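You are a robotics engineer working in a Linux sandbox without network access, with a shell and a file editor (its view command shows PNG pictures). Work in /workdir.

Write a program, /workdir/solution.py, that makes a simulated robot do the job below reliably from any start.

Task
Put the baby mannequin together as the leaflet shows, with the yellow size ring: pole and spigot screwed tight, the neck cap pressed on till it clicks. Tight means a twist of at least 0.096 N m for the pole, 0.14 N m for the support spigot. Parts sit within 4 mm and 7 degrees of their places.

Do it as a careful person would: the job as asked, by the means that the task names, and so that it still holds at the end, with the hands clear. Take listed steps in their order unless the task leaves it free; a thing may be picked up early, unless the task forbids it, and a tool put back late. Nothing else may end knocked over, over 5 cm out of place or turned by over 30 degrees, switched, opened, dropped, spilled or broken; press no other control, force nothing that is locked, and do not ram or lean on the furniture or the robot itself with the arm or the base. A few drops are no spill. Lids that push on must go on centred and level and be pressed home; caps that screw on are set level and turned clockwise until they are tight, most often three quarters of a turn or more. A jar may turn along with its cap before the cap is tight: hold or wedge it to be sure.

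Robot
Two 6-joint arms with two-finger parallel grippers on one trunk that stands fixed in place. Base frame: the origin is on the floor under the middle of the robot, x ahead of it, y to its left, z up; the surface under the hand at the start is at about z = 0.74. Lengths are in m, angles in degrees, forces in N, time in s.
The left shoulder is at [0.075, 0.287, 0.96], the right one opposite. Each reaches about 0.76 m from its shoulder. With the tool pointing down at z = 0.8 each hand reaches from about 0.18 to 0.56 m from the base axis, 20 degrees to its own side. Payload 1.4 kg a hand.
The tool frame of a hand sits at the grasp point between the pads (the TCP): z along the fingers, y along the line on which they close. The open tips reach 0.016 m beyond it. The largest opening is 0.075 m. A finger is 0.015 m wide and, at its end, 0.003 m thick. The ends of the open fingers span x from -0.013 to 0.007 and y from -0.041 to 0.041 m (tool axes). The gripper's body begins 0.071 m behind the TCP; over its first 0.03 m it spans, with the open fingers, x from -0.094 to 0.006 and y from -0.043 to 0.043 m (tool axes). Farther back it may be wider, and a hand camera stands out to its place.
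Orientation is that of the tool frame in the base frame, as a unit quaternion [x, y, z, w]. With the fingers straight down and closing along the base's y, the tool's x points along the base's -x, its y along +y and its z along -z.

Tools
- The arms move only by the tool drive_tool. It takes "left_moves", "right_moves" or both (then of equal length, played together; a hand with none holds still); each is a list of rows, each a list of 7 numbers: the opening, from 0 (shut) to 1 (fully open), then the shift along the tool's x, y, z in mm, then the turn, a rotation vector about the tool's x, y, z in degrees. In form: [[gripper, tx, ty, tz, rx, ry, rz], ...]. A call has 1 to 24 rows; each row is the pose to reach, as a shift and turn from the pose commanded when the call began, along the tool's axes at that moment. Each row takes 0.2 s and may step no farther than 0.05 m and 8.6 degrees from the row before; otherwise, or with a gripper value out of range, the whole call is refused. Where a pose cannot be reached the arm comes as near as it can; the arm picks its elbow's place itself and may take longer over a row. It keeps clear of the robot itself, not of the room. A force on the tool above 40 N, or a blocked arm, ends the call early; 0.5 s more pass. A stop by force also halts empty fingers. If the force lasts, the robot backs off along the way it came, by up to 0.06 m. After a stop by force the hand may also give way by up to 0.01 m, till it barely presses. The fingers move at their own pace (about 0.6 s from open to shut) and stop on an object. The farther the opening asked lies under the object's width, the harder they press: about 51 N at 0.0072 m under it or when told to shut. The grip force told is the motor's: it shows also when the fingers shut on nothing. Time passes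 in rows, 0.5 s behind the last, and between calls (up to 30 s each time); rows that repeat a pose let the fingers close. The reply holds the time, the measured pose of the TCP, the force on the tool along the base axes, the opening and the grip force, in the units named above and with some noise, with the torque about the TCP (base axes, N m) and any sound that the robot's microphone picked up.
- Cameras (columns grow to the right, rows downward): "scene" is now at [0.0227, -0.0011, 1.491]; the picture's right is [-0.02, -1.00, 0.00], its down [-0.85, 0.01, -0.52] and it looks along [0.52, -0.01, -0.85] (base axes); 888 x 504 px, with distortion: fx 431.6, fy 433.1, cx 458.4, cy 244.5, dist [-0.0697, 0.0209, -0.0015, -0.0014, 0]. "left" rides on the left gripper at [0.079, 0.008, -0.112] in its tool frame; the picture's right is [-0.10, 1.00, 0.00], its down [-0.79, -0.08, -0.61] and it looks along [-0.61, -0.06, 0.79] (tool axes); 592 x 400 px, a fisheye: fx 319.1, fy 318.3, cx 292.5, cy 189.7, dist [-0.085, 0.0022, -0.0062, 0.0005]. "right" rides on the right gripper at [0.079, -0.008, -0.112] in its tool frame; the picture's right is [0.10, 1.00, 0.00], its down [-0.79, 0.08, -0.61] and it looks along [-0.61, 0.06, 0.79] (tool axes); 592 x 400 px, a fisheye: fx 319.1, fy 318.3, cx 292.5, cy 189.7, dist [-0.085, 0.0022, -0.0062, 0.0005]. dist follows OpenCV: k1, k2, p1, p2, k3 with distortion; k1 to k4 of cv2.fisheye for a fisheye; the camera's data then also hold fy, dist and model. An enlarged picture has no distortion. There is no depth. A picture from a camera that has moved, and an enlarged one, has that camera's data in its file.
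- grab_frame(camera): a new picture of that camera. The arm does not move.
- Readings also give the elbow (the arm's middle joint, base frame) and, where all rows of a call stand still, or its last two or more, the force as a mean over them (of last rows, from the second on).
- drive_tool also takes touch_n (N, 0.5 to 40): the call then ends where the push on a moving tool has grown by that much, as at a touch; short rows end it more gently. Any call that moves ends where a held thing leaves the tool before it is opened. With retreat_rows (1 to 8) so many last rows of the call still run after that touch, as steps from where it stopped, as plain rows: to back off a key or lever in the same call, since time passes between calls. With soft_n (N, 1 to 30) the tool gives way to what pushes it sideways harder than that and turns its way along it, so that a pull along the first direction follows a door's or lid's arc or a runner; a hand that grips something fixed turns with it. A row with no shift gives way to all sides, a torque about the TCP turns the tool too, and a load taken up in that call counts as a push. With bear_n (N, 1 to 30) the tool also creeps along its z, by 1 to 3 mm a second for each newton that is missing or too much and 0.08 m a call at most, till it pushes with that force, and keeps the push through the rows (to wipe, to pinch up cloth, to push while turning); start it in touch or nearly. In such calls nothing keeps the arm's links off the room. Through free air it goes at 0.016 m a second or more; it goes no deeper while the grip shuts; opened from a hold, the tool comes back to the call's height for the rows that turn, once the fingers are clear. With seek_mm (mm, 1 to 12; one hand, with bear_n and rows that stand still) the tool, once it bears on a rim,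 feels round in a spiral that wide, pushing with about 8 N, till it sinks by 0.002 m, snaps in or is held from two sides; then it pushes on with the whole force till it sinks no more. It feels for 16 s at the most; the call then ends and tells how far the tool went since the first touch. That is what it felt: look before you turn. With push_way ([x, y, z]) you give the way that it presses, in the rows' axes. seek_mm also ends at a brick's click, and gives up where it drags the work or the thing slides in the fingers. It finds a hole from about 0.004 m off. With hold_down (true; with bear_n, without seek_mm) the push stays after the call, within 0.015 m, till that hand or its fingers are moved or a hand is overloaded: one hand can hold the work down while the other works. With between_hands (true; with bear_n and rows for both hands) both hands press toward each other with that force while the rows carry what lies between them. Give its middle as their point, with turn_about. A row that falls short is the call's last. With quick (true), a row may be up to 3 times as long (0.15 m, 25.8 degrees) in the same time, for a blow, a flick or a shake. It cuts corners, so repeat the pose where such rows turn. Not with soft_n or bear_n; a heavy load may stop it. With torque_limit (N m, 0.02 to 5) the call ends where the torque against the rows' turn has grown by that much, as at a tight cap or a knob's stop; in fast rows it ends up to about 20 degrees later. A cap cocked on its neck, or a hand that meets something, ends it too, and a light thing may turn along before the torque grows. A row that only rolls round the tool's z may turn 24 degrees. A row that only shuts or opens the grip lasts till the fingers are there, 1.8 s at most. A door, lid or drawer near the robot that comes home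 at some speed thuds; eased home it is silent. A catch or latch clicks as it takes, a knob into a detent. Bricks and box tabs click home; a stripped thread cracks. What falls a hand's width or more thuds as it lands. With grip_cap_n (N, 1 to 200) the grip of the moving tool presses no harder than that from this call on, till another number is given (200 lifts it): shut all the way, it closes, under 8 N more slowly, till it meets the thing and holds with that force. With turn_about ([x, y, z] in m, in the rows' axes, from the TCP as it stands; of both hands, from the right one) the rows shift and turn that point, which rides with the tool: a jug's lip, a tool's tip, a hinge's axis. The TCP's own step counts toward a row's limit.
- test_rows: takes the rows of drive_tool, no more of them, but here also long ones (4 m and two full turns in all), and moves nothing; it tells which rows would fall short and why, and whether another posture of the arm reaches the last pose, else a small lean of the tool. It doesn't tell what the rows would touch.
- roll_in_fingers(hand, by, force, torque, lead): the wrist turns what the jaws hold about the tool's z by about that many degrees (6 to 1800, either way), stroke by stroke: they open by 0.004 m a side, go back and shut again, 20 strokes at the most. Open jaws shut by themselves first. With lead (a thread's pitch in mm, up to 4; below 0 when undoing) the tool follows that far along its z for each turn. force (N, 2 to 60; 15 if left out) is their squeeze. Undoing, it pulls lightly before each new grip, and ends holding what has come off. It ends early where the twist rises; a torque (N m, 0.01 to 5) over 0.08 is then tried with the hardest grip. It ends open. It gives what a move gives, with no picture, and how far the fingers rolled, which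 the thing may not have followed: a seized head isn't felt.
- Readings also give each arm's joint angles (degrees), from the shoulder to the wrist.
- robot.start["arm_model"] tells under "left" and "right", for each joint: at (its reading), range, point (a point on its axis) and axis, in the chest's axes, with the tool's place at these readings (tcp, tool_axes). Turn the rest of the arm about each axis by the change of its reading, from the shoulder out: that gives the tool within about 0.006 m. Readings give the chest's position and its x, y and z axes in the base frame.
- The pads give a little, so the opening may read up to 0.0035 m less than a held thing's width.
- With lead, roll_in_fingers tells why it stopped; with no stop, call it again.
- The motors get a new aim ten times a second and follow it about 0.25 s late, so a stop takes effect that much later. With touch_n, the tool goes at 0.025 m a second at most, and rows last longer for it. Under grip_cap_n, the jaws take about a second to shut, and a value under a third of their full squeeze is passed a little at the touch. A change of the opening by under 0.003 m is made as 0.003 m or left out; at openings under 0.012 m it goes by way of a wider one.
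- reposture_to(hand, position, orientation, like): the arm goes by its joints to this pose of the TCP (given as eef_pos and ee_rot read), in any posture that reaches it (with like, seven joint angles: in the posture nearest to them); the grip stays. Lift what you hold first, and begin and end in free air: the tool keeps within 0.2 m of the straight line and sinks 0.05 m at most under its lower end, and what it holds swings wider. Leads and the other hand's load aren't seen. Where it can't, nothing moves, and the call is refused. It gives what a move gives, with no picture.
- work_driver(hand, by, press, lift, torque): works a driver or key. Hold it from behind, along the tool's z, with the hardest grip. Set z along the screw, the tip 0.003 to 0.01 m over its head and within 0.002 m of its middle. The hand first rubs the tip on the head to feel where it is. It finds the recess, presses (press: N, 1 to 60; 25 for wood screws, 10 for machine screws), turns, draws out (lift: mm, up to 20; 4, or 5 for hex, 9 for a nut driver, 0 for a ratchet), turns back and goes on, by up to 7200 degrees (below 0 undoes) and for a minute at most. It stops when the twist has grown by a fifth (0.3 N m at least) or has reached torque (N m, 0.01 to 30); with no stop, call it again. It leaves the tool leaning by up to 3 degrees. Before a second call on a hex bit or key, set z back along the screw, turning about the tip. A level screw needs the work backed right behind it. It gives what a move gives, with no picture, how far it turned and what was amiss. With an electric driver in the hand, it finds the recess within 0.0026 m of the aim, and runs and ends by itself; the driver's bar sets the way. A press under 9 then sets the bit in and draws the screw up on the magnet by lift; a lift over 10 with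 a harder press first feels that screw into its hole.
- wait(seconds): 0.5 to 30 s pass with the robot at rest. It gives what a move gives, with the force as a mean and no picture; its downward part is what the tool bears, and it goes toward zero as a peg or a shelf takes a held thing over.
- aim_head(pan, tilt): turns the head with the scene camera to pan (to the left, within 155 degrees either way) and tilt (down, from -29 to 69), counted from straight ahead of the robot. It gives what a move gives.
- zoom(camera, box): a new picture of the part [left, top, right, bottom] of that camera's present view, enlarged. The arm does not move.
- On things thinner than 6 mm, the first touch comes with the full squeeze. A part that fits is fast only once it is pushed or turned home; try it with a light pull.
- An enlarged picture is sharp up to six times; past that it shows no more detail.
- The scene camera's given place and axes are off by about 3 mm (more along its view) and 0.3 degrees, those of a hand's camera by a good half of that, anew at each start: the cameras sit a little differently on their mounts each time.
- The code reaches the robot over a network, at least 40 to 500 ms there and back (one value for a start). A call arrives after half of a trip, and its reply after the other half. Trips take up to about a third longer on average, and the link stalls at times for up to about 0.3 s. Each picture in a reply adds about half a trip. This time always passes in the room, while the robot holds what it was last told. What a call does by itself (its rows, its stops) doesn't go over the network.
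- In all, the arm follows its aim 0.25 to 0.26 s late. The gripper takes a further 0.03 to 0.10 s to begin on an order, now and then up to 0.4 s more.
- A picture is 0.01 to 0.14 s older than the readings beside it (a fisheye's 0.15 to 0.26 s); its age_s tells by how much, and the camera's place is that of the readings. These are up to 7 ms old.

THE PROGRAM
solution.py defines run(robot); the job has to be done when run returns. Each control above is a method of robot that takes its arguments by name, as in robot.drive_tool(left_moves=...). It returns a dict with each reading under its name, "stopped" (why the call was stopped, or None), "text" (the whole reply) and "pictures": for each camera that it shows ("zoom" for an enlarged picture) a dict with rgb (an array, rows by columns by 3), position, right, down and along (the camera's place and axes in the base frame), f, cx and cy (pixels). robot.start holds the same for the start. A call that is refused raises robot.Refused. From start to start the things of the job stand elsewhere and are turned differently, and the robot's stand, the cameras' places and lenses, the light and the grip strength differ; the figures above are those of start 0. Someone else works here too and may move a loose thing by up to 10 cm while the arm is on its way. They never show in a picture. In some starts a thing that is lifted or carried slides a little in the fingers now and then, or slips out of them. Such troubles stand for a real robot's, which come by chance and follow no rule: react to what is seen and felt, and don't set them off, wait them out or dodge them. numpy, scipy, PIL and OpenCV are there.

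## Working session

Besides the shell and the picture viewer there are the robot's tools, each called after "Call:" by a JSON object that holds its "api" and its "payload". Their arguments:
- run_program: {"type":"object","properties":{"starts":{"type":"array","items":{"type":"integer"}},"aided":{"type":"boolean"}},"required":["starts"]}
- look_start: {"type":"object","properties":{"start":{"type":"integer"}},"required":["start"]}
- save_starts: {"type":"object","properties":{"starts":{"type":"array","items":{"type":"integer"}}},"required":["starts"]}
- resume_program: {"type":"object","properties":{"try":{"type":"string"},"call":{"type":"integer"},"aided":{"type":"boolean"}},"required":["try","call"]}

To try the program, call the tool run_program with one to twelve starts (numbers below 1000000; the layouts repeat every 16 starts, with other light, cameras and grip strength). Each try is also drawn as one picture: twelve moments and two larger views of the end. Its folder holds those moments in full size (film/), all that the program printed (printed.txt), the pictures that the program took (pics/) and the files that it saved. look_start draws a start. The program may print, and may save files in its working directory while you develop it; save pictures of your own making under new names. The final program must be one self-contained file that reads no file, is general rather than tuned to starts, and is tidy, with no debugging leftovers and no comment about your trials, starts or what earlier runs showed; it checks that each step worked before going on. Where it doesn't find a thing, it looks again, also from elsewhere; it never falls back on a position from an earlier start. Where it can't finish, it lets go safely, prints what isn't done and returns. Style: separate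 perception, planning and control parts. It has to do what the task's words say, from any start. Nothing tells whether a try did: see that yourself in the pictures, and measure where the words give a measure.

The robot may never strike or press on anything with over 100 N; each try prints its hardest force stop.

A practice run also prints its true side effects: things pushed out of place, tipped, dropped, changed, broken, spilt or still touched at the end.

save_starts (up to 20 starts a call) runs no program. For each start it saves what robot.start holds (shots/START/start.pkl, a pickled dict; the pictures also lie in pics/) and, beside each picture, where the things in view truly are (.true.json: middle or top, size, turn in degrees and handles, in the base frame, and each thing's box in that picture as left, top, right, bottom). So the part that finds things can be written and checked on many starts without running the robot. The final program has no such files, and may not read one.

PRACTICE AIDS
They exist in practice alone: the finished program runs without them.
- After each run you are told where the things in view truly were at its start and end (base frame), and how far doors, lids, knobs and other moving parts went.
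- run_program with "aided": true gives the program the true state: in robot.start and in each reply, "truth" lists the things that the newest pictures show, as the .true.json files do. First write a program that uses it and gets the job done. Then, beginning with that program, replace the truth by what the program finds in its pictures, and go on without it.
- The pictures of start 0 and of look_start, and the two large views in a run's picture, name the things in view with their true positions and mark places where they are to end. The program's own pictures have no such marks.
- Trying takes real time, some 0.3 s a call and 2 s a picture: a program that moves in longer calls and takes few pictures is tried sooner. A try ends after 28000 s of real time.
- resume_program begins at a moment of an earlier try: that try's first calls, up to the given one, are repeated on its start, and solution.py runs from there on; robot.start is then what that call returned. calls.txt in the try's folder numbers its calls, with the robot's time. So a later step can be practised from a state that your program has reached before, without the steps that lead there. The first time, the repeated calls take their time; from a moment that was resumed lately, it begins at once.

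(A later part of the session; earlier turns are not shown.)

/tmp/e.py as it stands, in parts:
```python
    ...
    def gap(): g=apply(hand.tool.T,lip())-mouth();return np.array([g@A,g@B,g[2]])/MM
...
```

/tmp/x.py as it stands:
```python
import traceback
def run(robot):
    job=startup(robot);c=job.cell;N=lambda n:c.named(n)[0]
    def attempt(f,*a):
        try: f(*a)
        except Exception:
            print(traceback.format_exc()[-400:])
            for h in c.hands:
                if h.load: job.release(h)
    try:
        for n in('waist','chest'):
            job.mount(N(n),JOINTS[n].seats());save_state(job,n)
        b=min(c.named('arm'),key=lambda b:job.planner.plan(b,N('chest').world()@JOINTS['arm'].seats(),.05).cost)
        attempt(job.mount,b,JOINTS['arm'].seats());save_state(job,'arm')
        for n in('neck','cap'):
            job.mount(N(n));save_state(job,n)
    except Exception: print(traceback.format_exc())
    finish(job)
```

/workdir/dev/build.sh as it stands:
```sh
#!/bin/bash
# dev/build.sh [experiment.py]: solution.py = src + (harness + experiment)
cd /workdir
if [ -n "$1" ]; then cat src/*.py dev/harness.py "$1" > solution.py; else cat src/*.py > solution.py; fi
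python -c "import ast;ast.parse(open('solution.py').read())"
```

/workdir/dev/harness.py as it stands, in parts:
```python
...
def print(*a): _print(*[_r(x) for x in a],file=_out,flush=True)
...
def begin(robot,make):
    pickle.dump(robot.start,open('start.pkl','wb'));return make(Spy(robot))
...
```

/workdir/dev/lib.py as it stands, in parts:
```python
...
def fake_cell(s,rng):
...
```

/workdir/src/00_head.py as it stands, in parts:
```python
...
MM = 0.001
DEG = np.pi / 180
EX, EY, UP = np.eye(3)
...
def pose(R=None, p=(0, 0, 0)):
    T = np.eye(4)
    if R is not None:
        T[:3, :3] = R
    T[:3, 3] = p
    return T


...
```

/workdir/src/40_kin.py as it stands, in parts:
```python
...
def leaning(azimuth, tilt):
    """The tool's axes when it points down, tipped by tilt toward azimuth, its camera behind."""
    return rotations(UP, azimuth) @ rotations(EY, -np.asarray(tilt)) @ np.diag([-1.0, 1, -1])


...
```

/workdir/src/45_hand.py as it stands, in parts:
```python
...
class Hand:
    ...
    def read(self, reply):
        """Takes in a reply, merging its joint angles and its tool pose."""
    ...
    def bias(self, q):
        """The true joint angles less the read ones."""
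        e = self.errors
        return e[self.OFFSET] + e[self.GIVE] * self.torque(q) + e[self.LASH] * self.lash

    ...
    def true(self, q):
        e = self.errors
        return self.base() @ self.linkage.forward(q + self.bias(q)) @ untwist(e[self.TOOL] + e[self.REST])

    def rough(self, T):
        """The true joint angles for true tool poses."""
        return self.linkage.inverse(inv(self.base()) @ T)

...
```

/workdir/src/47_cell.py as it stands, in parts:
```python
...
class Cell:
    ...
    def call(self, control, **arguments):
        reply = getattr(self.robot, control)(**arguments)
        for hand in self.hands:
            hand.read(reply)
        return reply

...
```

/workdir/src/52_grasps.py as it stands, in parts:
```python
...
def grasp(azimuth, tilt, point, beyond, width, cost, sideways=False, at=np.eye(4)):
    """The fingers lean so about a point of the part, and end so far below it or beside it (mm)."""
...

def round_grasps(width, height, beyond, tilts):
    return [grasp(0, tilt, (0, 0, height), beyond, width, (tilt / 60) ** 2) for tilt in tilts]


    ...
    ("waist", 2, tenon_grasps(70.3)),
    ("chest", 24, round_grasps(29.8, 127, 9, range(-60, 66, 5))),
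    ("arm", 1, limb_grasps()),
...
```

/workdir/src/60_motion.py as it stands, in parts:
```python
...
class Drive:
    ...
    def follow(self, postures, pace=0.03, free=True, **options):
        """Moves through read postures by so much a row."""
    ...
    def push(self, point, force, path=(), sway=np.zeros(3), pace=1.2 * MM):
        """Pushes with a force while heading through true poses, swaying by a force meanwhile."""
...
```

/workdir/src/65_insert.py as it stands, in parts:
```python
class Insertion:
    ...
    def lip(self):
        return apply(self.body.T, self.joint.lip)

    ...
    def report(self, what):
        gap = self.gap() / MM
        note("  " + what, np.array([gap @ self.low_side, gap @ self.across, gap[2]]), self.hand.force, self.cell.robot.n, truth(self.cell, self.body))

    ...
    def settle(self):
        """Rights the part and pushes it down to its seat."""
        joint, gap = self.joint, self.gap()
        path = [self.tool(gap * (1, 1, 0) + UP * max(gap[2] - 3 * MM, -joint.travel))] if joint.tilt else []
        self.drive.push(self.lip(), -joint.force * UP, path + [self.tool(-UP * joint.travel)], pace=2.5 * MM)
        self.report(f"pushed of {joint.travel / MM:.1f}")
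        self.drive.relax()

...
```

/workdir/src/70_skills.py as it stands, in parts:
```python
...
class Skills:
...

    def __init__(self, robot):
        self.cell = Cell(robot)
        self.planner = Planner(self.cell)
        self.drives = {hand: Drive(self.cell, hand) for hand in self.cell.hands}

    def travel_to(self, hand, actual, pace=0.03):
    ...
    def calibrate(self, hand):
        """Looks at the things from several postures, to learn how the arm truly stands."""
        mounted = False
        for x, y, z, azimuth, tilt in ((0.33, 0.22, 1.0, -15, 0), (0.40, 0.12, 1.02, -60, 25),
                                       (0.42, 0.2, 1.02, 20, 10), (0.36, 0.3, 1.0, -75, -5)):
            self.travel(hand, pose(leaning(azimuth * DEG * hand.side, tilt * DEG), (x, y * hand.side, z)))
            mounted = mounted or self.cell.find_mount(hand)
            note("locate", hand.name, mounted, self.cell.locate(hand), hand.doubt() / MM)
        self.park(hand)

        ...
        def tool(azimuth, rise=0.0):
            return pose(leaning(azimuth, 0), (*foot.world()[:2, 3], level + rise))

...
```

```bash
cd /workdir; cat runs/026_start0/out.txt | tail -n +25
```

```text
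  pick look [  0.81 178.76] [  0.79 411.1 ] <waist [610 210 787] y86 t0 err [0.4 1.1 0.1]>
  pick look [  0.81 167.45] [  0.79 376.41] <waist [610 210 787] y86 t0 err [0.3 1.1 0.2]>
  after trim [-0.19  0.48 -0.62 -1.97 -2.88  1.91]
  width 49.6 50.0 51.1
  look [0.63, 0.56, 0.84, 0.67, 0.76, 0.68] in hand [  0.43  -3.05  -9.   -27.02  -4.2    3.92]
  look [0.69, 0.73, 0.78, 0.81] in hand [ 0.06 -0.05 -0.02  0.24 -0.41 -0.95]
  hover [-0.61  0.3   1.23] [-1.4 -0.5 -2.6] 58 <waist [463 229 922] y88 t1 err [0.5 0.4 0.8]>
  lowered [  1.9   -0.21 -11.17] [-0.4 -0.7 -1.2] 61 <waist [463 229 910] y88 t2 err [-0.5  1.1  0.4]>
  pushed of 24.0 [  6.22   1.24 -23.74] [ 2.7 -2.1  4.3] 62 <waist [458 230 898] y88 t1 err [-1.6 -0.3 -0.1]>
  released (0.72, 196.43) <waist [461 230 897] y88 t0 err [0.4 0.3 0.7]> <hip [462 230 807] y-91 t0 err [-0.4  0.5  0.4]>
[saved waist at call 67]
plan chest 0.42 [('left', array([ 0.55,  0.16, -0.82]))] True
  pick look [  0.8  123.33] [  0.64 340.03] <chest [450 413 809] y167 t0 err [ 0.1  1.5 -0.4]>
  pick look [  0.77 112.94] [  0.66 322.86] <chest [450 413 809] y167 t0 err [ 0.1  1.5 -0.4]>
  after trim [ 0.65 -0.19  0.32  2.82  0.14 -0.59]
  width 29.4 29.8 51.5
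  look [0.64, 0.64, 0.72, 0.0, 0.54, 0.48] in hand [ 0.45 -0.24  0.8  -8.05  3.21  3.13]
  look [0.61, 0.62, 0.0, 0.13] in hand [-0.05  0.14  0.14 -0.04  0.88  1.44]
  hover [ 2.54 -0.34  3.14] [ 1.5 -0.1 -2.2] 87 <chest [ 459  230 1016] y133 t1 err [0.8 1.  0.3]>
  look [0.58, 0.61, 0.0, 0.11] in hand [-0.13  0.01  0.05  0.76  2.18  0.48]
  hover [ 0.18 -0.24  3.75] [ 1.2  0.  -1.2] 91 <chest [ 461  230 1016] y134 t0 err [0.7 0.7 0.9]>
  lowered [ 0.55 -0.71 -1.21] [-3.4  0.2  2.3] 94 <chest [ 462  229 1013] y134 t1 err [ 0.3  2.1 -1.1]>
  stirred [ 0.81 -0.73 -0.56] [1.5 0.3 5.2] 95 <chest [ 459  230 1013] y133 t1 err [ 0.7  1.2 -0.4]>
  stirred [ 0.8  -1.47 -1.29] [-4.  -0.6 -1.2] 96 <chest [ 460  230 1013] y134 t0 err [ 1.   2.4 -1.1]>
  look [0.58, 0.6, 0.0, 0.29] in hand [-0.04 -0.03  0.06  0.04  1.09  0.82]
  hover [ 0.15 -0.18  5.91] [ 1.8  0.  -2.1] 102 <chest [ 461  229 1017] y134 t0 err [1.  1.6 2.1]>
  look [0.57, 0.62, 0.0, 0.11] in hand [-0.1  -0.03 -0.04  0.09  0.45 -0.22]
  hover [0.05 1.32 5.72] [ 1.  -0.3 -1.5] 106 <chest [ 461  228 1017] y133 t0 err [1.  1.5 1.9]>
  lowered [ 0.05  0.85 -0.67] [-3.2  0.3  3.4] 109 <chest [ 462  228 1013] y133 t1 err [ 1.2  1.8 -0.5]>
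  stirred [1.01 2.31 0.25] [ 1.5 -0.1  2.7] 110 <chest [ 459  228 1013] y133 t1 err [0.3 0.8 0.4]>
  stirred [ 1.54  1.63 -0.8 ] [-4.3  0.5  0.6] 111 <chest [ 460  228 1013] y133 t0 err [ 0.   1.4 -0.6]>
  look [0.61, 0.64, 0.17, 0.35] in hand [ 0.09 -0.03  0.02 -0.92 -0.31  0.51]
  hover [ 4.61 -1.92  1.76] [ 0.   0.4 -3.1] 117 <chest [ 458  232 1013] y134 t1 err [1.  1.  1.9]>
  look [0.56, 0.6, 0.39, 0.23] in hand [ 0.13 -0.07 -0.03 -1.82 -1.4   0.22]
  hover [-0.68 -0.44  2.86] [-0.3 -0.4 -3.9] 126 <chest [ 462  229 1014] y133 t0 err [1.  2.1 2. ]>
  lowered [-1.15 -0.76  0.03] [-2.4  1.   3.8] 129 <chest [ 463  229 1013] y133 t1 err [1.  2.3 0.2]>
  stirred [ 0.27 -0.66  1.02] [ 2.3 -0.3  4. ] 130 <chest [ 460  230 1013] y133 t1 err [1.  1.7 1.2]>
  stirred [ 0.54 -0.26 -0.4 ] [-3.  -0.4  1.5] 131 <chest [ 460  230 1013] y133 t0 err [ 1.3  1.6 -0.3]>
Traceback (most recent call last):
  File "solution.py", line 2031, in run
    job.mount(N(n),JOINTS[n].seats());save_state(job,n)
    ~~~~~~~~~^^^^^^^^^^^^^^^^^^^^^^^^
  File "solution.py", line 1790, in mount
    Insertion(self, hand, host, seat).run()
    ~~~~~~~~~~~~~~~~~~~~~~~~~~~~~~~~~~~~~^^
  File "solution.py", line 1617, in run
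    raise Trouble(f"the {self.body.name} does not go on")
<run_path>.Trouble: the chest does not go on

real 320 cpu 10 MB 253 {'drive_tool': (77, 240), 'aim_head': (1, 1), 'grab_frame': (25, 34), 'zoom': (30, 36)}
```

```bash
cd /workdir; cat > /tmp/t3.py <<'E'
exec(open('/workdir/dev/lib.py').read())
c=fake_cell(0,np.random.default_rng(0));h=c.hands[0]
for x, y, z, azimuth, tilt in ((0.33, 0.22, 1.0, -15, 0), (0.40, 0.12, 1.02, -60, 25),(0.42, 0.2, 1.02, 20, 10), (0.36, 0.3, 1.0, -75, -5)):
    for h in c.hands: print(np.degrees(h.rough(pose(leaning(azimuth * DEG*h.side, tilt * DEG), (x, y*h.side, z)))-h.errors[:6]).round())
E
python /tmp/t3.py; grep -E "^plan|released|pushed|Trouble" runs/026_start14/out.txt
```

```text
[17. 10. 89. 79. 90.  2.]
[17. 10. 89. 79. 90.  2.]
[ 26.  12.  82.  62.  76. -31.]
[ 26.  12.  82.  62.  76. -31.]
[15. 23. 67. 80. 95. 34.]
[15. 23. 67. 80. 95. 34.]
[ 10.   9.  91.  80.  94. -65.]
[ 10.   9.  91.  80.  94. -65.]
plan waist 1.08 [('left', array([ 0.8 ,  0.33, -0.5 ]))] True
  pushed of 24.0 [ -0.36   1.36 -24.9 ] [-4.7 -0.2 11.4] 76 <waist [494 379 898] y-81 t1 err [ 0.9 -0.2 -1.4]>
  released (0.58, 102.75) <waist [491 379 897] y-81 t0 err [ 0.4  1.  -0.5]> <hip [491 379 807] y-81 t0 err [ 0.8  1.4 -0.8]>
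plan chest 0.53 [('left', array([ 0.52,  0.38, -0.77]))] True
    raise Trouble(f"the {self.body.name} does not go on")
<run_path>.Trouble: the chest does not go on
```

```bash
cd /workdir; python - <<'E'
p='src/70_skills.py';s=open(p).read()
a=s.index('        for x, y, z, azimuth, tilt in');b=s.index('            mounted = mounted')
s=s[:a]+'''        for q in self.LOOKOUTS:
            self.travel_to(hand, q + hand.bias(q))
'''+s[b:]
s=s.replace('''* DEG

    def __init__''','''* DEG
    LOOKOUTS = np.array([(10, 9, 91, 80, 94, -65), (26, 12, 82, 62, 76, -31), (17, 10, 89, 79, 90, 2),
                         (15, 23, 67, 80, 95, 34)]) * DEG

    def __init__''',1)
open(p,'w').write(s)
p='src/52_grasps.py';s=open(p).read()
s=s.replace('''def round_grasps(width, height, beyond, tilts):
    return [grasp(0, tilt, (0, 0, height), beyond, width, (tilt / 60) ** 2) for tilt in tilts]''','''def round_grasps(width, height, beyond, tilts, azimuths=(0,)):
    return [grasp(azimuth, tilt, (0, 0, height), beyond, width, (tilt / 60) ** 2)
            for azimuth in azimuths for tilt in tilts]''')
s=s.replace('''("chest", 24, round_grasps(29.8, 127, 9, range(-60, 66, 5)))''','''("chest", 2, round_grasps(29.8, 127, 9, range(-60, 66, 5), range(0, 180, 15)))''')
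open(p,'w').write(s)
p='src/65_insert.py';s=open(p).read()
s=s.replace('''        self.drive.push(self.lip(), -joint.force * UP, path + [self.tool(-UP * joint.travel)], pace=2.5 * MM)
        self.report(f"pushed of {joint.travel / MM:.1f}")
''','''        self.drive.push(self.lip(), -0.5 * UP, path + [self.tool(-UP * (joint.travel + MM))], pace=2.5 * MM)
        self.report(f"slid of {joint.travel / MM:.1f}")
        if self.gap()[2] > 3 * MM - joint.travel:
            self.drive.push(self.lip(), -joint.force * UP, [self.tool(-UP * joint.travel)], pace=2.5 * MM)
            self.report(f"pushed of {joint.travel / MM:.1f}")
''')
open(p,'w').write(s)
E
cat exp/e1.py /tmp/x.py > /tmp/e.py; dev/build.sh /tmp/e.py
```

```text
(no output)
```

Call:
{"api": "run_program", "payload": {"starts": [0,4,14], "aided": true}}

```text
start 0: the program ran to its end; ended at 338 s after 227 calls; force stops 0; side effects: none; picture: runs/027_start0/film.png
truly, at the start (base frame, m): mannequin foot middle [0.409, 0.007, 0.756], turned 81.0 degrees; cover ring middle [0.497, -0.16, 0.746], turned -68.0 degrees; yellow size ring middle [0.408, -0.484, 0.749], turned 152.0 degrees; hip piece middle [0.462, 0.229, 0.807], turned -91.0 degrees; waist piece middle [0.61, 0.21, 0.787], turned 86.0 degrees; chest piece middle [0.45, 0.413, 0.809], turned 167.0 degrees; neck piece middle [0.362, -0.368, 0.761], turned 148.0 degrees; mannequin arm middle [0.601, -0.433, 0.763], turned 52.0 degrees; mannequin arm middle [0.546, 0.045, 0.762], turned -38.0 degrees; pole middle [0.419, -0.164, 0.749], turned -9.0 degrees; support spigot middle [0.61, -0.113, 0.752], turned 59.0 degrees; neck cap middle [0.511, -0.36, 0.753], turned -85.0 degrees; peg board middle [0.36,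 -0.222, 0.752], turned -83.0 degrees; blue size ring middle [0.472, -0.29, 0.749], turned -90.0 degrees; arm holder middle [0.63, -0.234, 0.817], turned -88.0 degrees
truly, at the end (base frame, m): mannequin foot middle [0.409, 0.007, 0.756], turned 81.0 degrees; cover ring middle [0.497, -0.16, 0.746], turned -68.0 degrees; yellow size ring middle [0.408, -0.484, 0.749], turned 152.0 degrees; hip piece middle [0.462, 0.229, 0.807], turned -91.0 degrees; waist piece middle [0.461, 0.23, 0.897], turned 89.0 degrees; chest piece middle [0.461, 0.23, 0.989], turned 88.0 degrees; neck piece middle [0.46, 0.23, 1.057], turned -92.0 degrees; mannequin arm middle [0.601, -0.433, 0.763], turned 52.0 degrees; mannequin arm middle [0.457, 0.118, 0.94], turned -92.0 degrees; pole middle [0.419, -0.164, 0.749], turned -9.0 degrees; support spigot middle [0.61, -0.113, 0.752], turned 59.0 degrees; neck cap middle [0.546, -0.042, 0.753], turned -44.0 degrees; peg board middle [0.36, -0.222, 0.752], turned -83.0 degrees; blue size ring middle [0.472, -0.29, 0.749], turned -90.0 degrees

start 4: the program ran to its end; ended at 440 s after 316 calls; force stops 0; side effects: wj arm holder was pushed out of place; picture: runs/027_start4/film.png
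truly, at the start (base frame, m): mannequin foot middle [0.494, 0.128, 0.756], turned 95.0 degrees; cover ring middle [0.733, 0.037, 0.746], turned -103.0 degrees; yellow size ring middle [0.346, 0.039, 0.749], turned 95.0 degrees; hip piece middle [0.399, 0.347, 0.807], turned -80.0 degrees; waist piece middle [0.567, 0.359, 0.787], turned -84.0 degrees; chest piece middle [0.463, 0.579, 0.809], turned 14.0 degrees; neck piece middle [0.575, -0.28, 0.761], turned 77.0 degrees; mannequin arm middle [0.461, -0.253, 0.762], turned -145.0 degrees; mannequin arm middle [0.468, -0.111, 0.761], turned -24.0 degrees; pole middle [0.311, 0.229, 0.749], turned 38.0 degrees; support spigot middle [0.692, 0.1, 0.752], turned 84.0 degrees; neck cap middle [0.497, -0.305, 0.753], turned 83.0 degrees; peg board middle [0.379, -0.09, 0.752], turned -91.0 degrees; blue size ring middle [0.472, -0.19, 0.749], turned -90.0 degrees; arm holder middle [0.561, -0.149, 0.817], turned -85.0 degrees
truly, at the end (base frame, m): mannequin foot middle [0.494, 0.128, 0.756], turned 95.0 degrees; cover ring middle [0.733, 0.037, 0.746], turned -103.0 degrees; yellow size ring middle [0.346, 0.039, 0.749], turned 95.0 degrees; hip piece middle [0.397, 0.348, 0.807], turned -80.0 degrees; waist piece middle [0.396, 0.348, 0.897], turned -80.0 degrees; chest piece middle [0.396, 0.349, 0.989], turned -80.0 degrees; neck piece middle [0.528, -0.369, 0.761], turned 65.0 degrees; mannequin arm middle [0.416, 0.238, 0.94], turned -80.0 degrees; mannequin arm middle [0.469, -0.111, 0.761], turned -22.0 degrees; pole middle [0.311, 0.229, 0.749], turned 38.0 degrees; support spigot middle [0.692, 0.1, 0.752], turned 84.0 degrees; neck cap middle [0.41, -0.004, 0.761], turned -11.0 degrees

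start 14: the program ran to its end; ended at 378 s after 284 calls; force stops 0; side effects: wj arm holder was pushed out of place; picture: runs/027_start14/film.png
truly, at the start (base frame, m): mannequin foot middle [0.464, 0.159, 0.756], turned -174.0 degrees; cover ring middle [0.633, -0.243, 0.746], turned -4.0 degrees; yellow size ring middle [0.415, -0.295, 0.749], turned 19.0 degrees; hip piece middle [0.494, 0.379, 0.807], turned -82.0 degrees; waist piece middle [0.701, 0.131, 0.787], turned -68.0 degrees; chest piece middle [0.473, 0.615, 0.809], turned 172.0 degrees; neck piece middle [0.379, -0.199, 0.761], turned -17.0 degrees; mannequin arm middle [0.687, -0.184, 0.761], turned -175.0 degrees; mannequin arm middle [0.551, -0.037, 0.766], turned -160.0 degrees; pole middle [0.317, -0.167, 0.749], turned -68.0 degrees; support spigot middle [0.671, -0.044, 0.752], turned 2.0 degrees; neck cap middle [0.515, -0.236, 0.753], turned 95.0 degrees; peg board middle [0.382, -0.04, 0.752], turned -90.0 degrees; arm holder middle [0.564, -0.104, 0.817], turned -88.0 degrees; blue size ring middle [0.472, -0.14, 0.749], turned -90.0 degrees; returns tray middle [0.54, -0.68, 0.775], turned -86.0 degrees
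truly, at the end (base frame, m): mannequin foot middle [0.464, 0.159, 0.756], turned -174.0 degrees; cover ring middle [0.637, -0.249, 0.746], turned 2.0 degrees; yellow size ring middle [0.415, -0.295, 0.749], turned 19.0 degrees; hip piece middle [0.494, 0.379, 0.807], turned -81.0 degrees; waist piece middle [0.494, 0.379, 0.897], turned -82.0 degrees; chest piece middle [0.494, 0.379, 0.989], turned 98.0 degrees; neck piece middle [0.494, 0.379, 1.057], turned 53.0 degrees; mannequin arm middle [0.687, -0.184, 0.761], turned -175.0 degrees; mannequin arm middle [0.509, 0.275, 0.956], turned -82.0 degrees; pole middle [0.317, -0.167, 0.749], turned -68.0 degrees; support spigot middle [0.671, -0.044, 0.752], turned 2.0 degrees; neck cap middle [0.472, -0.289, 0.753], turned 22.0 degrees; leaflet middle [0.727, 0.491, 0.873], turned -83.0 degrees
```

```bash
cd /workdir; sed -n '/^plan waist/,$p' runs/027_start0/out.txt | grep -v "pick look\|after trim"
```

```text
plan waist 1.73 [('left', array([ 0.42, -0.03, -0.91]))] True
  width 49.6 50.0 51.2
  look [0.76, 0.78, 0.82, 0.74, 0.74, 0.66] in hand [ 0.09 -0.72  0.47 -1.42 -1.37  2.48]
  look [0.75, 0.78, 0.57, 0.78] in hand [-0.14 -0.03  0.04 -0.3   1.88 -0.71]
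  hover [ 1.64 -0.05  3.47] [-2.   0.5 -3.4] 57 <waist [461 230 924] y88 t1 err [0.3 0.5 1.1]>
  look [0.76, 0.79, 0.79, 0.81] in hand [-0.01  0.    0.02 -0.13  0.09 -0.31]
  hover [-1.32  0.11  3.86] [-0.7  0.7 -1.8] 62 <waist [464 229 925] y88 t0 err [-0.   0.8  0.6]>
  lowered [ 0.81  0.28 -7.7 ] [-0.6 -0.5 -1. ] 64 <waist [463 229 914] y88 t2 err [0.1 0.8 0.1]>
  slid of 24.0 [  0.76   1.24 -23.56] [ 3.6 -1.3  1. ] 65 <waist [461 230 897] y89 t0 err [ 0.5 -0.9  1.2]>
  released (0.68, 168.56) <waist [461 230 897] y89 t0 err [0.6 0.3 0.8]> <hip [462 229 807] y-91 t0 err [-0.2  1.5  0.5]>
[saved waist at call 70]
plan chest 0.45 [('left', array([ 0.39,  0.42, -0.82]))] True
  width 29.4 29.8 51.0
  look [0.61, 0.6, 0.68, 0.0, 0.0, 0.48] in hand [ 0.32 -0.19  0.26 -2.26 -4.34  4.54]
  look [0.59, 0.59, 0.0, 0.0] in hand [ 0.11  0.07  0.05  0.29 -0.71  1.6 ]
  hover [ 3.55 -1.65  0.29] [ 0.5  0.  -2.1] 88 <chest [ 460  231 1013] y88 t1 err [-0.1  0.9  0.7]>
  look [0.59, 0.64, 0.0, 0.0] in hand [-0.09 -0.05  0.   -0.18  1.03 -0.02]
  hover [ 0.42 -0.52  0.53] [-1.1  0.6 -3.4] 92 <chest [ 462  230 1013] y88 t1 err [0.2 0.3 0.9]>
  lowered [  1.05   0.26 -12.24] [-0.5 -0.2 -3.1] 94 <chest [ 464  230 1001] y88 t2 err [-0.3 -0.5  0.1]>
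  slid of 24.0 [  0.63  -0.12 -23.5 ] [ 3.7 -0.1  1.7] 95 <chest [461 230 989] y88 t0 err [-0.1  0.2  0.9]>
  released (0.65, 146.43) <chest [461 230 989] y88 t0 err [0.1 0.4 0.6]> <waist [461 230 897] y89 t0 err [0.4 0.5 1. ]>
[saved chest at call 100]
plan arm 0.5 [('right', array([ 0.17,  0.4 , -0.9 ]))] True
  width 47.4 49.24 50.8
  look [0.72, 0.58, 0.58, 0.64, 0.81, 0.69] in hand [  0.27  -1.9   -0.92 -11.44  -5.14  38.6 ]
  look [0.68, 0.6, 0.65, 0.64, 0.85, 0.67] in hand [-0.07 -0.07  0.02 -0.37 -3.28  2.25]
  hover [1.86 0.94 5.02] [-0.9  0.3  0. ] 122 <arm [456 114 976] y-90 t2 err [1.1 0.2 1.3]>
  look [0.66, 0.65, 0.69, 0.65, 0.84, 0.68] in hand [-0.21 -0.11  0.16 -1.41 -0.01  4.47]
  hover [ 0.37 -0.36  8.17] [0.2 0.2 0.1] 129 <arm [457 116 979] y-90 t1 err [0.4 0.4 1.2]>
  lowered [-0.3  -0.3  -3.31] [ 0.1 -1.4  1.7] 130 <arm [457 116 970] y-90 t2 err [ 0.3  0.4 -0.7]>
  slid of 31.0 [ -1.28  -0.02 -31.1 ] [ 0.2 -0.9  2.6] 131 <arm [458 117 941] y-90 t1 err [ 0.5  0.6 -0.1]>
  released (0.56, 56.3) <arm [457 118 940] y-92 t3 err [ 0.6 -1.3  1. ]> <chest [461 230 989] y88 t0 err [0.4 0.6 0.3]>
[saved arm at call 136]
plan neck 4.71 [('right', array([ 0.11, -0.49, -0.87]))] False
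  width 53.1 54.0 50.6
  put down [ 2.06 -3.56 -0.83 -7.05 -7.39  0.22]
  lies (0.76, 121.84) <neck [556 -31 761] y-104 t0 err [0.1 0.5 0.6]>
plan neck 0.84 [('left', array([ 0.55, -0.32, -0.77]))] True
  width 52.8 54.0 50.7
  look [0.51, 0.52, 0.72, 0.63, 0.52, 0.68] in hand [ 0.06 -0.45  0.51 -1.82 -4.63  8.45]
  look [0.58, 0.56, 0.63, 0.46] in hand [-0.08 -0.17 -0.1  -4.53  1.12  7.73]
  hover [ 2.01 -0.56  0.62] [ 2.  -0.1  0.3] 189 <neck [ 460  231 1079] y-92 t1 err [-0.4  0.6  0.7]>
  look [0.56, 0.56, 0.62, 0.37] in hand [-0.04 -0.06 -0.   -1.    0.89  1.32]
  hover [0.98 0.02 1.25] [ 0.3 -0.1  0.1] 198 <neck [ 461  230 1079] y-92 t1 err [-0.4  1.3  1.3]>
  lowered [  0.    -0.21 -10.35] [-0.7 -0.3 -1. ] 199 <neck [ 463  230 1068] y-92 t3 err [-0.7  1.2  0.7]>
  slid of 21.7 [  0.82   1.04 -20.77] [ 2.7 -2.1  2.9] 200 <neck [ 460  230 1057] y-92 t1 err [-0.1  0.3  1.3]>
  released (0.65, 107.36) <neck [ 460  230 1057] y-92 t0 err [0.6 0.6 0.5]> <chest [461 230 989] y88 t0 err [-0.   0.6  0.2]>
[saved neck at call 205]
plan cap 4.59 [('right', array([ 0.42, -0.07, -0.91]))] False
  width 22.1 24.0 51.0
  put down [ -1.7   -3.71  -0.88 -12.58   5.45   1.3 ]
  lies (0.77, 195.19) <cap [546 -42 753] y-44 t0 err [-0.1  0.2  0.5]>
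plan cap 0.87 [('left', array([ 0.65,  0.01, -0.76]))] True
Traceback (most recent call last):
  File "solution.py", line 2040, in run
    job.mount(N(n));save_state(job,n)
    ~~~~~~~~~^^^^^^
  File "solution.py", line 1792, in mount
    hand, goal = self.fetch(body, host.world() @ seats, rise)
                 ~~~~~~~~~~^^^^^^^^^^^^^^^^^^^^^^^^^^^^^^^^^^
  File "solution.py", line 1735, in fetch
    self.pick(plan.holds[0], body)
    ~~~~~~~~~^^^^^^^^^^^^^^^^^^^^^
  File "solution.py", line 1680, in pick
    self.travel(hand, body.world() @ hold.T @ shift(UP * -Grasps.BACKS[-1]))
    ~~~~~~~~~~~^^^^^^^^^^^^^^^^^^^^^^^^^^^^^^^^^^^^^^^^^^^^^^^^^^^^^^^^^^^^^
  File "solution.py", line 1648, in travel
    self.travel_to(hand, hand.solve(T) + hand.bias(hand.solve(T)), 0.02 if hand.load else 0.03)
    ~~~~~~~~~~~~~~^^^^^^^^^^^^^^^^^^^^^^^^^^^^^^^^^^^^^^^^^^^^^^^^^^^^^^^^^^^^^^^^^^^^^^^^^^^^^
  File "solution.py", line 1642, in travel_to
    way = self.planner.room(hand).route(hand.actual(), actual, on_tool, upright)
  File "solution.py", line 990, in route
    raise Trouble("found no free way for the arm")
<run_path>.Trouble: found no free way for the arm

real 529 cpu 43 MB 426 {'drive_tool': (131, 378), 'aim_head': (1, 2), 'grab_frame': (43, 54), 'zoom': (52, 53)}
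```

```bash
cd /workdir; for s in 4 14; do echo == $s; sed -n '/^plan waist/,$p' runs/027_start$s/out.txt | grep -v "pick look\|after trim\|^  look\|width\|~~\|File " | cut -c1-200; done; grep -c "leant" runs/027_start*/calls.txt
```

```text
== 4
plan waist 0.31 [('left', array([ 0.42,  0.05, -0.91]))] True
  hover [ 1.53 -1.23  5.46] [-0.2 -0.8 -1.9] 58 <waist [398 348 926] y-80 t0 err [-0.8  0.8  1. ]>
  hover [-1.13 -0.84  5.77] [-0.7 -0.2 -1.9] 63 <waist [400 348 927] y-80 t0 err [-0.4  0.9  0.4]>
  lowered [ 0.77 -0.56 -2.9 ] [-2.  -0.5  3. ] 66 <waist [399 347 918] y-80 t1 err [0.  1.5 0.7]>
  stirred [  3.07  -0.65 -12.41] [ 3.8  0.6 -0.2] 67 <waist [397 347 909] y-80 t0 err [-1.2  1.2  0.2]>
  slid of 24.0 [  1.75   0.02 -23.79] [-1.8  2.   8.2] 68 <waist [397 347 897] y-80 t0 err [0.3 0.7 0.9]>
  released (0.7, 187.06) <waist [397 347 897] y-80 t0 err [-1.   0.8  0.3]> <hip [397 347 807] y-80 t0 err [-0.5  1.3  0. ]>
[saved waist at call 73]
plan chest 0.66 [('left', array([ 0.01,  0.57, -0.82]))] True
  hover [7.69 0.71 4.41] [-0.6  0.2 -2.9] 93 <chest [ 391  346 1017] y-79 t1 err [-1.4 -0.3  0.4]>
  hover [2.85 0.35 5.59] [ 0.2  0.2 -2.8] 105 <chest [ 395  347 1018] y-79 t1 err [-1.4 -0.7  0.6]>
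  hover [ 1.69 -0.07  5.31] [-0.5 -0.7 -2.5] 117 <chest [ 396  347 1017] y-79 t0 err [-1.5 -0.2  1.4]>
  lowered [  1.6    0.69 -12.85] [ 1.1 -0.4 -1.6] 130 <chest [399 347 999] y-79 t3 err [-0.9 -0.3  1.1]>
  slid of 24.0 [  2.94   0.59 -23.63] [ 3.2 -1.1  1.6] 131 <chest [394 347 989] y-80 t1 err [-1.4 -0.5  0.4]>
  released (0.67, 157.33) <chest [396 347 989] y-80 t0 err [-1.1  0.6  0.4]> <waist [396 347 897] y-80 t0 err [-0.5  0.9  0.7]>
[saved chest at call 136]
plan arm 0.19 [('right', array([ 0.32, -0.25, -0.91]))] True
  hover [ 0.88 -0.68  2.9 ] [-0.9 -1.2 -1.4] 161 <arm [415 234 974] y-81 t1 err [-1.1  0.4  1.3]>
  hover [-0.01  0.15  4.2 ] [-0.4 -0.8 -0.9] 168 <arm [416 235 976] y-81 t2 err [-0.8 -0.2  0.8]>
  hover [0.36 0.11 3.32] [-1.1 -0.6 -0.5] 172 <arm [416 234 975] y-81 t1 err [-1.1  0.4  1. ]>
  lowered [ 0.12  0.41 -8.09] [ 0.  -1.1 -0.4] 173 <arm [416 234 965] y-81 t1 err [-1.1 -0.1  0.1]>
  slid of 31.0 [ -1.38  -0.61 -31.08] [0.9 0.6 1.5] 174 <arm [417 236 941] y-80 t2 err [-2.1  0.8  0. ]>
  released (0.68, 68.13) <arm [416 237 940] y-80 t3 err [-0.9 -1.3  0.7]> <chest [396 347 989] y-80 t0 err [-0.9  0.8  0.1]>
[saved arm at call 179]
plan neck 4.46 [('right', array([ 0.42,  0.02, -0.91]))] False
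  put down [-0.98  2.38 -7.24 10.17  6.86  2.19]
  lies (0.02, 2.95) <neck [ 528 -369  761] y65 t0 err [-107.8  347.3   -5. ]>
plan neck 0.72 [('left', array([ 0.28, -0.56, -0.78]))] True
  hover [-1.54 -0.08  3.45] [1.5 0.7 0.7] 236 <neck [ 528 -369  761] y65 t0 err [-131.8  717.1  321.2]>
  hover [ 0.83 -0.37  1.05] [ 0.3 -0.1  0.3] 240 <neck [ 528 -369  761] y65 t0 err [-133.7  717.6  319.1]>
  lowered [-1.49 -0.56 -8.07] [ 0.3 -0.3  0.4] 243 <neck [ 528 -369  761] y65 t0 err [-130.8  718.2  310. ]>
  slid of 21.7 [  0.45  -0.31 -24.76] [3.  0.9 2. ] 244 <neck [ 528 -369  761] y65 t0 err [-133.3  717.4  293.3]>
  released (0.13, 24.95) <neck [ 528 -369  761] y65 t0 err [-133.1  717.3  296. ]> <chest [396 347 989] y-80 t0 err [-0.8  1.2 -0.3]>
[saved neck at call 249]
plan cap 4.38 [('right', array([ 0., -0., -1.]))] False
  put down [-0.32 -2.84 10.09 -5.28 -4.2  -7.68]
  lies (0.65, 117.3) <cap [419 -22 765] y-45 t0 err [-1.1 -0.4  1.1]>
plan cap 0.77 [('left', array([ 0.4 , -0.57, -0.72]))] True
  hover [1.06 0.48 3.46] [ 0.5 -0.3  0.8] 305 <cap [410  -4 761] y-11 t18 err [-18.7 351.1 334.9]>
  lowered [-1.08  0.17 -3.11] [-0.6 -0.4  1.5] 306 <cap [410  -4 761] y-11 t18 err [-16.3 351.8 328.3]>
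  slid of 9.0 [  3.04   0.05 -15.01] [ 2.3 -0.6  1.8] 307 <cap [410  -4 761] y-11 t18 err [-20.6 351.3 316.4]>
  press 10 [-0.13 -0.13  5.66] left joints allow a turn about the tool's z of: [130.0, -120.0] <cap [410  -4 761] y-11 t18 err [-28.1 350.1 297.5]>
  press 20 [-1.07 -0.14 19.08] left joints allow a turn about the tool's z of: [130.0, -120.0] <cap [410  -4 761] y-11 t18 err [-29.6 349.8 291.4]>
  press 28 [-1.82 -0.75 28.73] left joints allow a turn about the tool's z of: [130.0, -120.0] <cap [410  -4 761] y-11 t18 err [-30.1 350.5 290.5]>
  released (0.15, 28.52) <cap [410  -4 761] y-11 t18 err [-16.6 353.4 322.2]> <neck [ 528 -369  761] y65 t0 err [-134.3  718.4  296.2]>
[saved cap at call 316]
real 649 cpu 28 MB 244 {'drive_tool': (206, 513), 'aim_head': (1, 1), 'grab_frame': (50, 55), 'zoom': (59, 53)}
== 14
plan waist 1.11 [('left', array([ 0.8 ,  0.33, -0.5 ]))] True
  hover [3.32 0.46 2.14] [-1.1 -0.1 -1.7] 57 <waist [491 379 925] y-82 t0 err [ 0.5  0.1 -1.4]>
  hover [-0.72 -0.03  5.08] [ 0.4 -0.4 -2. ] 66 <waist [494 380 928] y-82 t1 err [ 0.6  0.1 -1.4]>
  lowered [  1.84   0.09 -10.87] [ 0.  -0.7 -0.1] 68 <waist [493 379 912] y-82 t1 err [ 0.8  0.9 -1.4]>
  slid of 24.0 [ -1.24   0.51 -25.57] [-2.2 -0.9  5.7] 69 <waist [494 379 898] y-83 t1 err [ 1.3  0.8 -2.1]>
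  released (0.63, 114.99) <waist [494 379 897] y-83 t0 err [0.4 1.  0.5]> <hip [494 379 807] y-82 t0 err [0.6 1.2 0.2]>
[saved waist at call 74]
plan chest 0.57 [('left', array([ 0.25,  0.59, -0.77]))] True
  hover [ 3.35 -1.19  0.8 ] [-0.1 -0.5 -3.2] 92 <chest [ 492  381 1014] y99 t1 err [ 0.  -0.6 -0.1]>
  hover [1.33 0.48 0.99] [ 1.7  0.5 -1.7] 104 <chest [ 493  379 1014] y98 t1 err [0.7 0.4 0.1]>
  hover [0.12 0.02 0.81] [ 1.9 -0.5 -2.9] 112 <chest [ 494  380 1013] y98 t1 err [ 0.6 -0.3  0.9]>
  lowered [  0.02   0.43 -17.19] [-0.7 -0.3 -3.2] 114 <chest [497 380 996] y98 t3 err [ 0.4  0.1 -0.2]>
  slid of 24.0 [ -0.82   0.05 -23.3 ] [3.5 1.5 1.2] 115 <chest [494 379 989] y99 t0 err [0.9 0.7 0.8]>
  released (0.64, 143.39) <chest [494 379 989] y99 t0 err [ 0.4  1.4 -0.1]> <waist [494 379 897] y-82 t0 err [0.6 1.3 0.2]>
[saved chest at call 120]
plan arm 2.4 [('right', array([ 0.47, -0.18, -0.86]))] True
  hover [-0.26 -2.3   4.7 ] [ 0.2  0.1 -1.2] 148 <arm [509 268 976] y-79 t1 err [0.6 0.8 0.7]>
  hover [0.19 1.57 4.6 ] [-0.1  0.4 -0.2] 154 <arm [512 264 976] y-79 t1 err [0.4 1.9 0.9]>
  hover [0.6  0.07 4.38] [-0.3 -0.5 -0.7] 161 <arm [510 266 976] y-78 t1 err [1.2 0.7 0.5]>
  lowered [ 0.11 -0.17 -3.34] [-0.3 -0.9  2.2] 162 <arm [510 266 970] y-78 t2 err [ 1.  1. -1.]>
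  slid of 31.0 [-0.06 -1.39 -4.64] [0.  0.1 2.8] 163 <arm [512 267 969] y-79 t4 err [-0.4  2.8 -3.2]>
  pushed of 31.0 [ 0.21  1.77 -6.05] [-0.2  2.2  5.1] 164 <arm [512 267 968] y-79 t4 err [ 2.   0.8 -3.5]>
  released (0.2, 21.93) <arm [509 275 956] y-82 t13 err [  2.   -7.8 -15.2]> <chest [494 379 989] y98 t0 err [0.2 0.8 0.4]>
[saved arm at call 169]
plan neck 0.84 [('left', array([ 0.3 , -0.57, -0.77]))] True
  hover [ 3.45 -0.37  6.43] [-0.8 -0.6  0.3] 191 <neck [ 491  379 1084] y54 t0 err [-0.3  0.6  1.7]>
  hover [ 1.51 -0.26  7.61] [-0.8 -0.3 -1.5] 194 <neck [ 493  379 1085] y54 t1 err [-0.5  0.9  1.8]>
  lowered [-0.78 -0.27 -4.66] [-4.3 -0.6  3.8] 197 <neck [ 496  379 1074] y54 t1 err [-0.6  1.5  0.5]>
  stirred [  1.31  -1.3  -13.85] [4.3 0.5 2.1] 198 <neck [ 494  380 1063] y53 t2 err [-0.8  1.4  2.3]>
  slid of 21.7 [  1.18  -0.58 -20.27] [2.6 0.4 3.1] 199 <neck [ 494  380 1057] y53 t1 err [-0.9  0.6  1.9]>
  released (0.68, 120.79) <neck [ 494  379 1057] y53 t0 err [-0.2  1.1  0.5]> <chest [494 379 989] y98 t0 err [-0.   1.   0.2]>
[saved neck at call 204]
plan cap 4.39 [('right', array([ 0.03, -0.08, -1.  ]))] False
  put down [ -3.43   8.17 -10.03  22.86  10.97   5.48]
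  lies (0.07, 11.24) <cap [ 472 -289  753] y22 t0 err [-49.5 179.5  -9.4]>
plan cap 0.81 [('left', array([ 0.52, -0.54, -0.66]))] True
  hover [0.88 1.27 7.59] [ 0.2 -0.4 -0.2] 257 <cap [ 472 -289  753] y22 t0 err [ 21.2 667.8 347. ]>
  hover [1.83 1.36 7.02] [-0.5 -0.3 -0.6] 264 <cap [ 472 -289  753] y22 t0 err [ 20.4 668.1 346.4]>
  hover [ 1.47 -0.89  6.97] [-1.1  0.5 -1.3] 270 <cap [ 472 -289  753] y22 t0 err [ 20.3 669.6 346.5]>
  lowered [-2.2  -0.44 -8.86] [-1.5 -0.3  0. ] 274 <cap [ 472 -289  753] y22 t0 err [ 24.5 669.9 330.6]>
  slid of 9.0 [  1.23  -0.95 -11.24] [2.6 0.  2.8] 275 <cap [ 472 -289  753] y22 t0 err [ 20.6 669.9 328.2]>
  press 10 [-0.59 -0.17 10.31] left joints allow a turn about the tool's z of: [120.0, -120.0] <cap [ 472 -289  753] y22 t0 err [ 21.6 670.5 321.3]>
  press 20 [ 1.66 -0.05 18.31] left joints allow a turn about the tool's z of: [120.0, -120.0] | stops so far: 1 | stopped in row 14 (left hand): the arm was blocked (hand on something outside); the c
  press 28 [ 0.99  0.16 28.7 ] left joints allow a turn about the tool's z of: [120.0, -120.0] | stops so far: 2 | stopped in row 17 (left hand): the arm was blocked (hand on something outside); the c
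  released (0.15, 26.37) <cap [ 472 -289  753] y22 t0 err [ 21.5 668.5 330.6]> <neck [ 494  379 1057] y53 t0 err [-0.5  0.5  0.6]>
[saved cap at call 284]
real 562 cpu 19 MB 243 {'drive_tool': (178, 442), 'aim_head': (1, 1), 'grab_frame': (48, 52), 'zoom': (57, 50)}
runs/027_start0/calls.txt:0
runs/027_start14/calls.txt:0
runs/027_start4/calls.txt:0
```

View /workdir/runs/027_start0/work_arm_3.jpg

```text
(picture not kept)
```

```bash
cd /workdir
ls runs/027_start4/pics | head -12 | tr '\n' ' '; python - <<'E'
import json,glob,numpy as np
for s in range(16):
    out={}
    for f in glob.glob(f'/workdir/shots/{s}/pics/*.true.json'):
        d=json.load(open(f))
        for t in (d if isinstance(d,list) else d['things']): out[t['name'],tuple(t['centre'])]=t
    P=np.array([t['centre'] for (n,c),t in out.items() if not any(k in n for k in('leaflet','tray','jump'))])
    print(s,len(P),P.min(0)[:2],P.max(0)[:2],[(n[:8],c,t['size'],t['yaw']) for (n,c),t in out.items() if any(k in n for k in('leaflet','tray','jump'))])
E
```

```text
000_left.json 000_left.png 000_right.json 000_right.png 000_scene.json 000_scene.png 005_scene.json 005_scene.png 006_zoom.json 006_zoom.png 007_zoom.json 007_zoom.png 0 15 [ 0.36  -0.484] [0.63  0.413] []
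1 15 [ 0.286 -0.286] [0.697 0.529] []
2 15 [ 0.337 -0.35 ] [0.665 0.579] [('returns ', (0.54, -0.73, 0.775), [0.23, 0.3, 0.07], -86.0)]
3 15 [ 0.321 -0.263] [0.682 0.596] []
4 15 [ 0.311 -0.305] [0.733 0.579] []
5 15 [ 0.354 -0.379] [0.709 0.549] [('returns ', (0.54, -0.73, 0.775), [0.23, 0.3, 0.07], -86.0)]
6 14 [ 0.385 -0.383] [0.687 0.565] [('returns ', (0.54, -0.73, 0.775), [0.23, 0.3, 0.07], -86.0)]
7 14 [ 0.391 -0.293] [0.739 0.592] []
8 15 [ 0.416 -0.466] [0.736 0.474] []
9 14 [ 0.346 -0.389] [0.677 0.506] []
10 15 [ 0.324 -0.34 ] [0.693 0.575] [('returns ', (0.54, -0.73, 0.775), [0.23, 0.3, 0.07], -86.0)]
11 15 [ 0.365 -0.456] [0.66  0.379] []
12 15 [ 0.347 -0.253] [0.586 0.604] [('returns ', (0.54, -0.63, 0.775), [0.23, 0.3, 0.07], -86.0)]
13 14 [ 0.385 -0.314] [0.702 0.555] [('returns ', (0.59, -0.73, 0.775), [0.23, 0.3, 0.07], -86.0)]
14 15 [ 0.317 -0.295] [0.701 0.615] [('returns ', (0.54, -0.68, 0.775), [0.23, 0.3, 0.07], -86.0)]
15 15 [ 0.317 -0.486] [0.697 0.458] []
```

View /workdir/runs/027_start14/pics/005_scene.png

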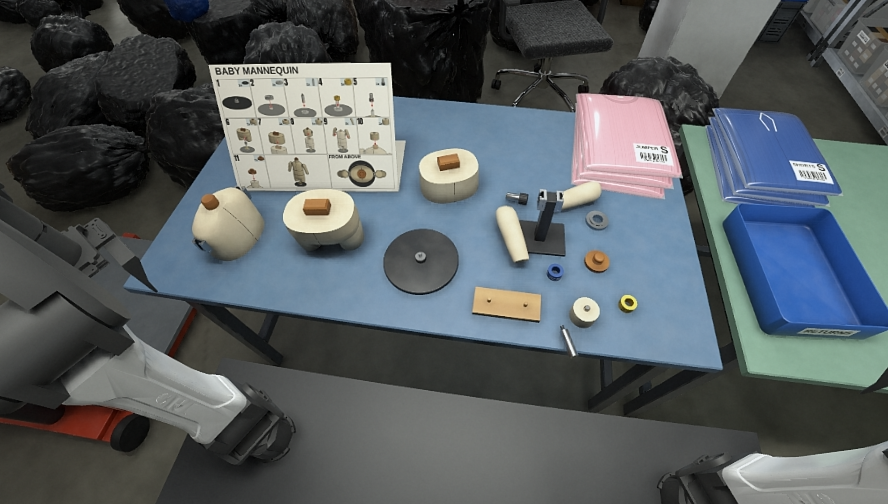

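```bash
cd /workdir; cat > /tmp/x.py <<'E'
def run(robot):
    job=begin(robot,Skills);c=job.cell;out={}
    for h in c.hands: job.drives[h].follow([job.PARKED])
    out['parked']=c.call('aim_head',pan=8,tilt=56);out['frame']=robot.grab_frame(camera='scene');out['tiles']=[]
    for v in range(105,380,72):
        for u in range(130,720,132): out['tiles'].append(robot.zoom(camera='scene',box=[u,v,u+148,v+84]))
    out['hands']=[]
    for h in c.hands:
        for q in job.LOOKOUTS:
            r=job.drives[h].follow([q]);out['hands'].append((h.name,r,robot.grab_frame(camera=h.name)))
        job.drives[h].follow([job.PARKED])
    pickle.dump(out,open('survey.pkl','wb'))
E
dev/build.sh /tmp/x.py
```

```text
(no output)
```

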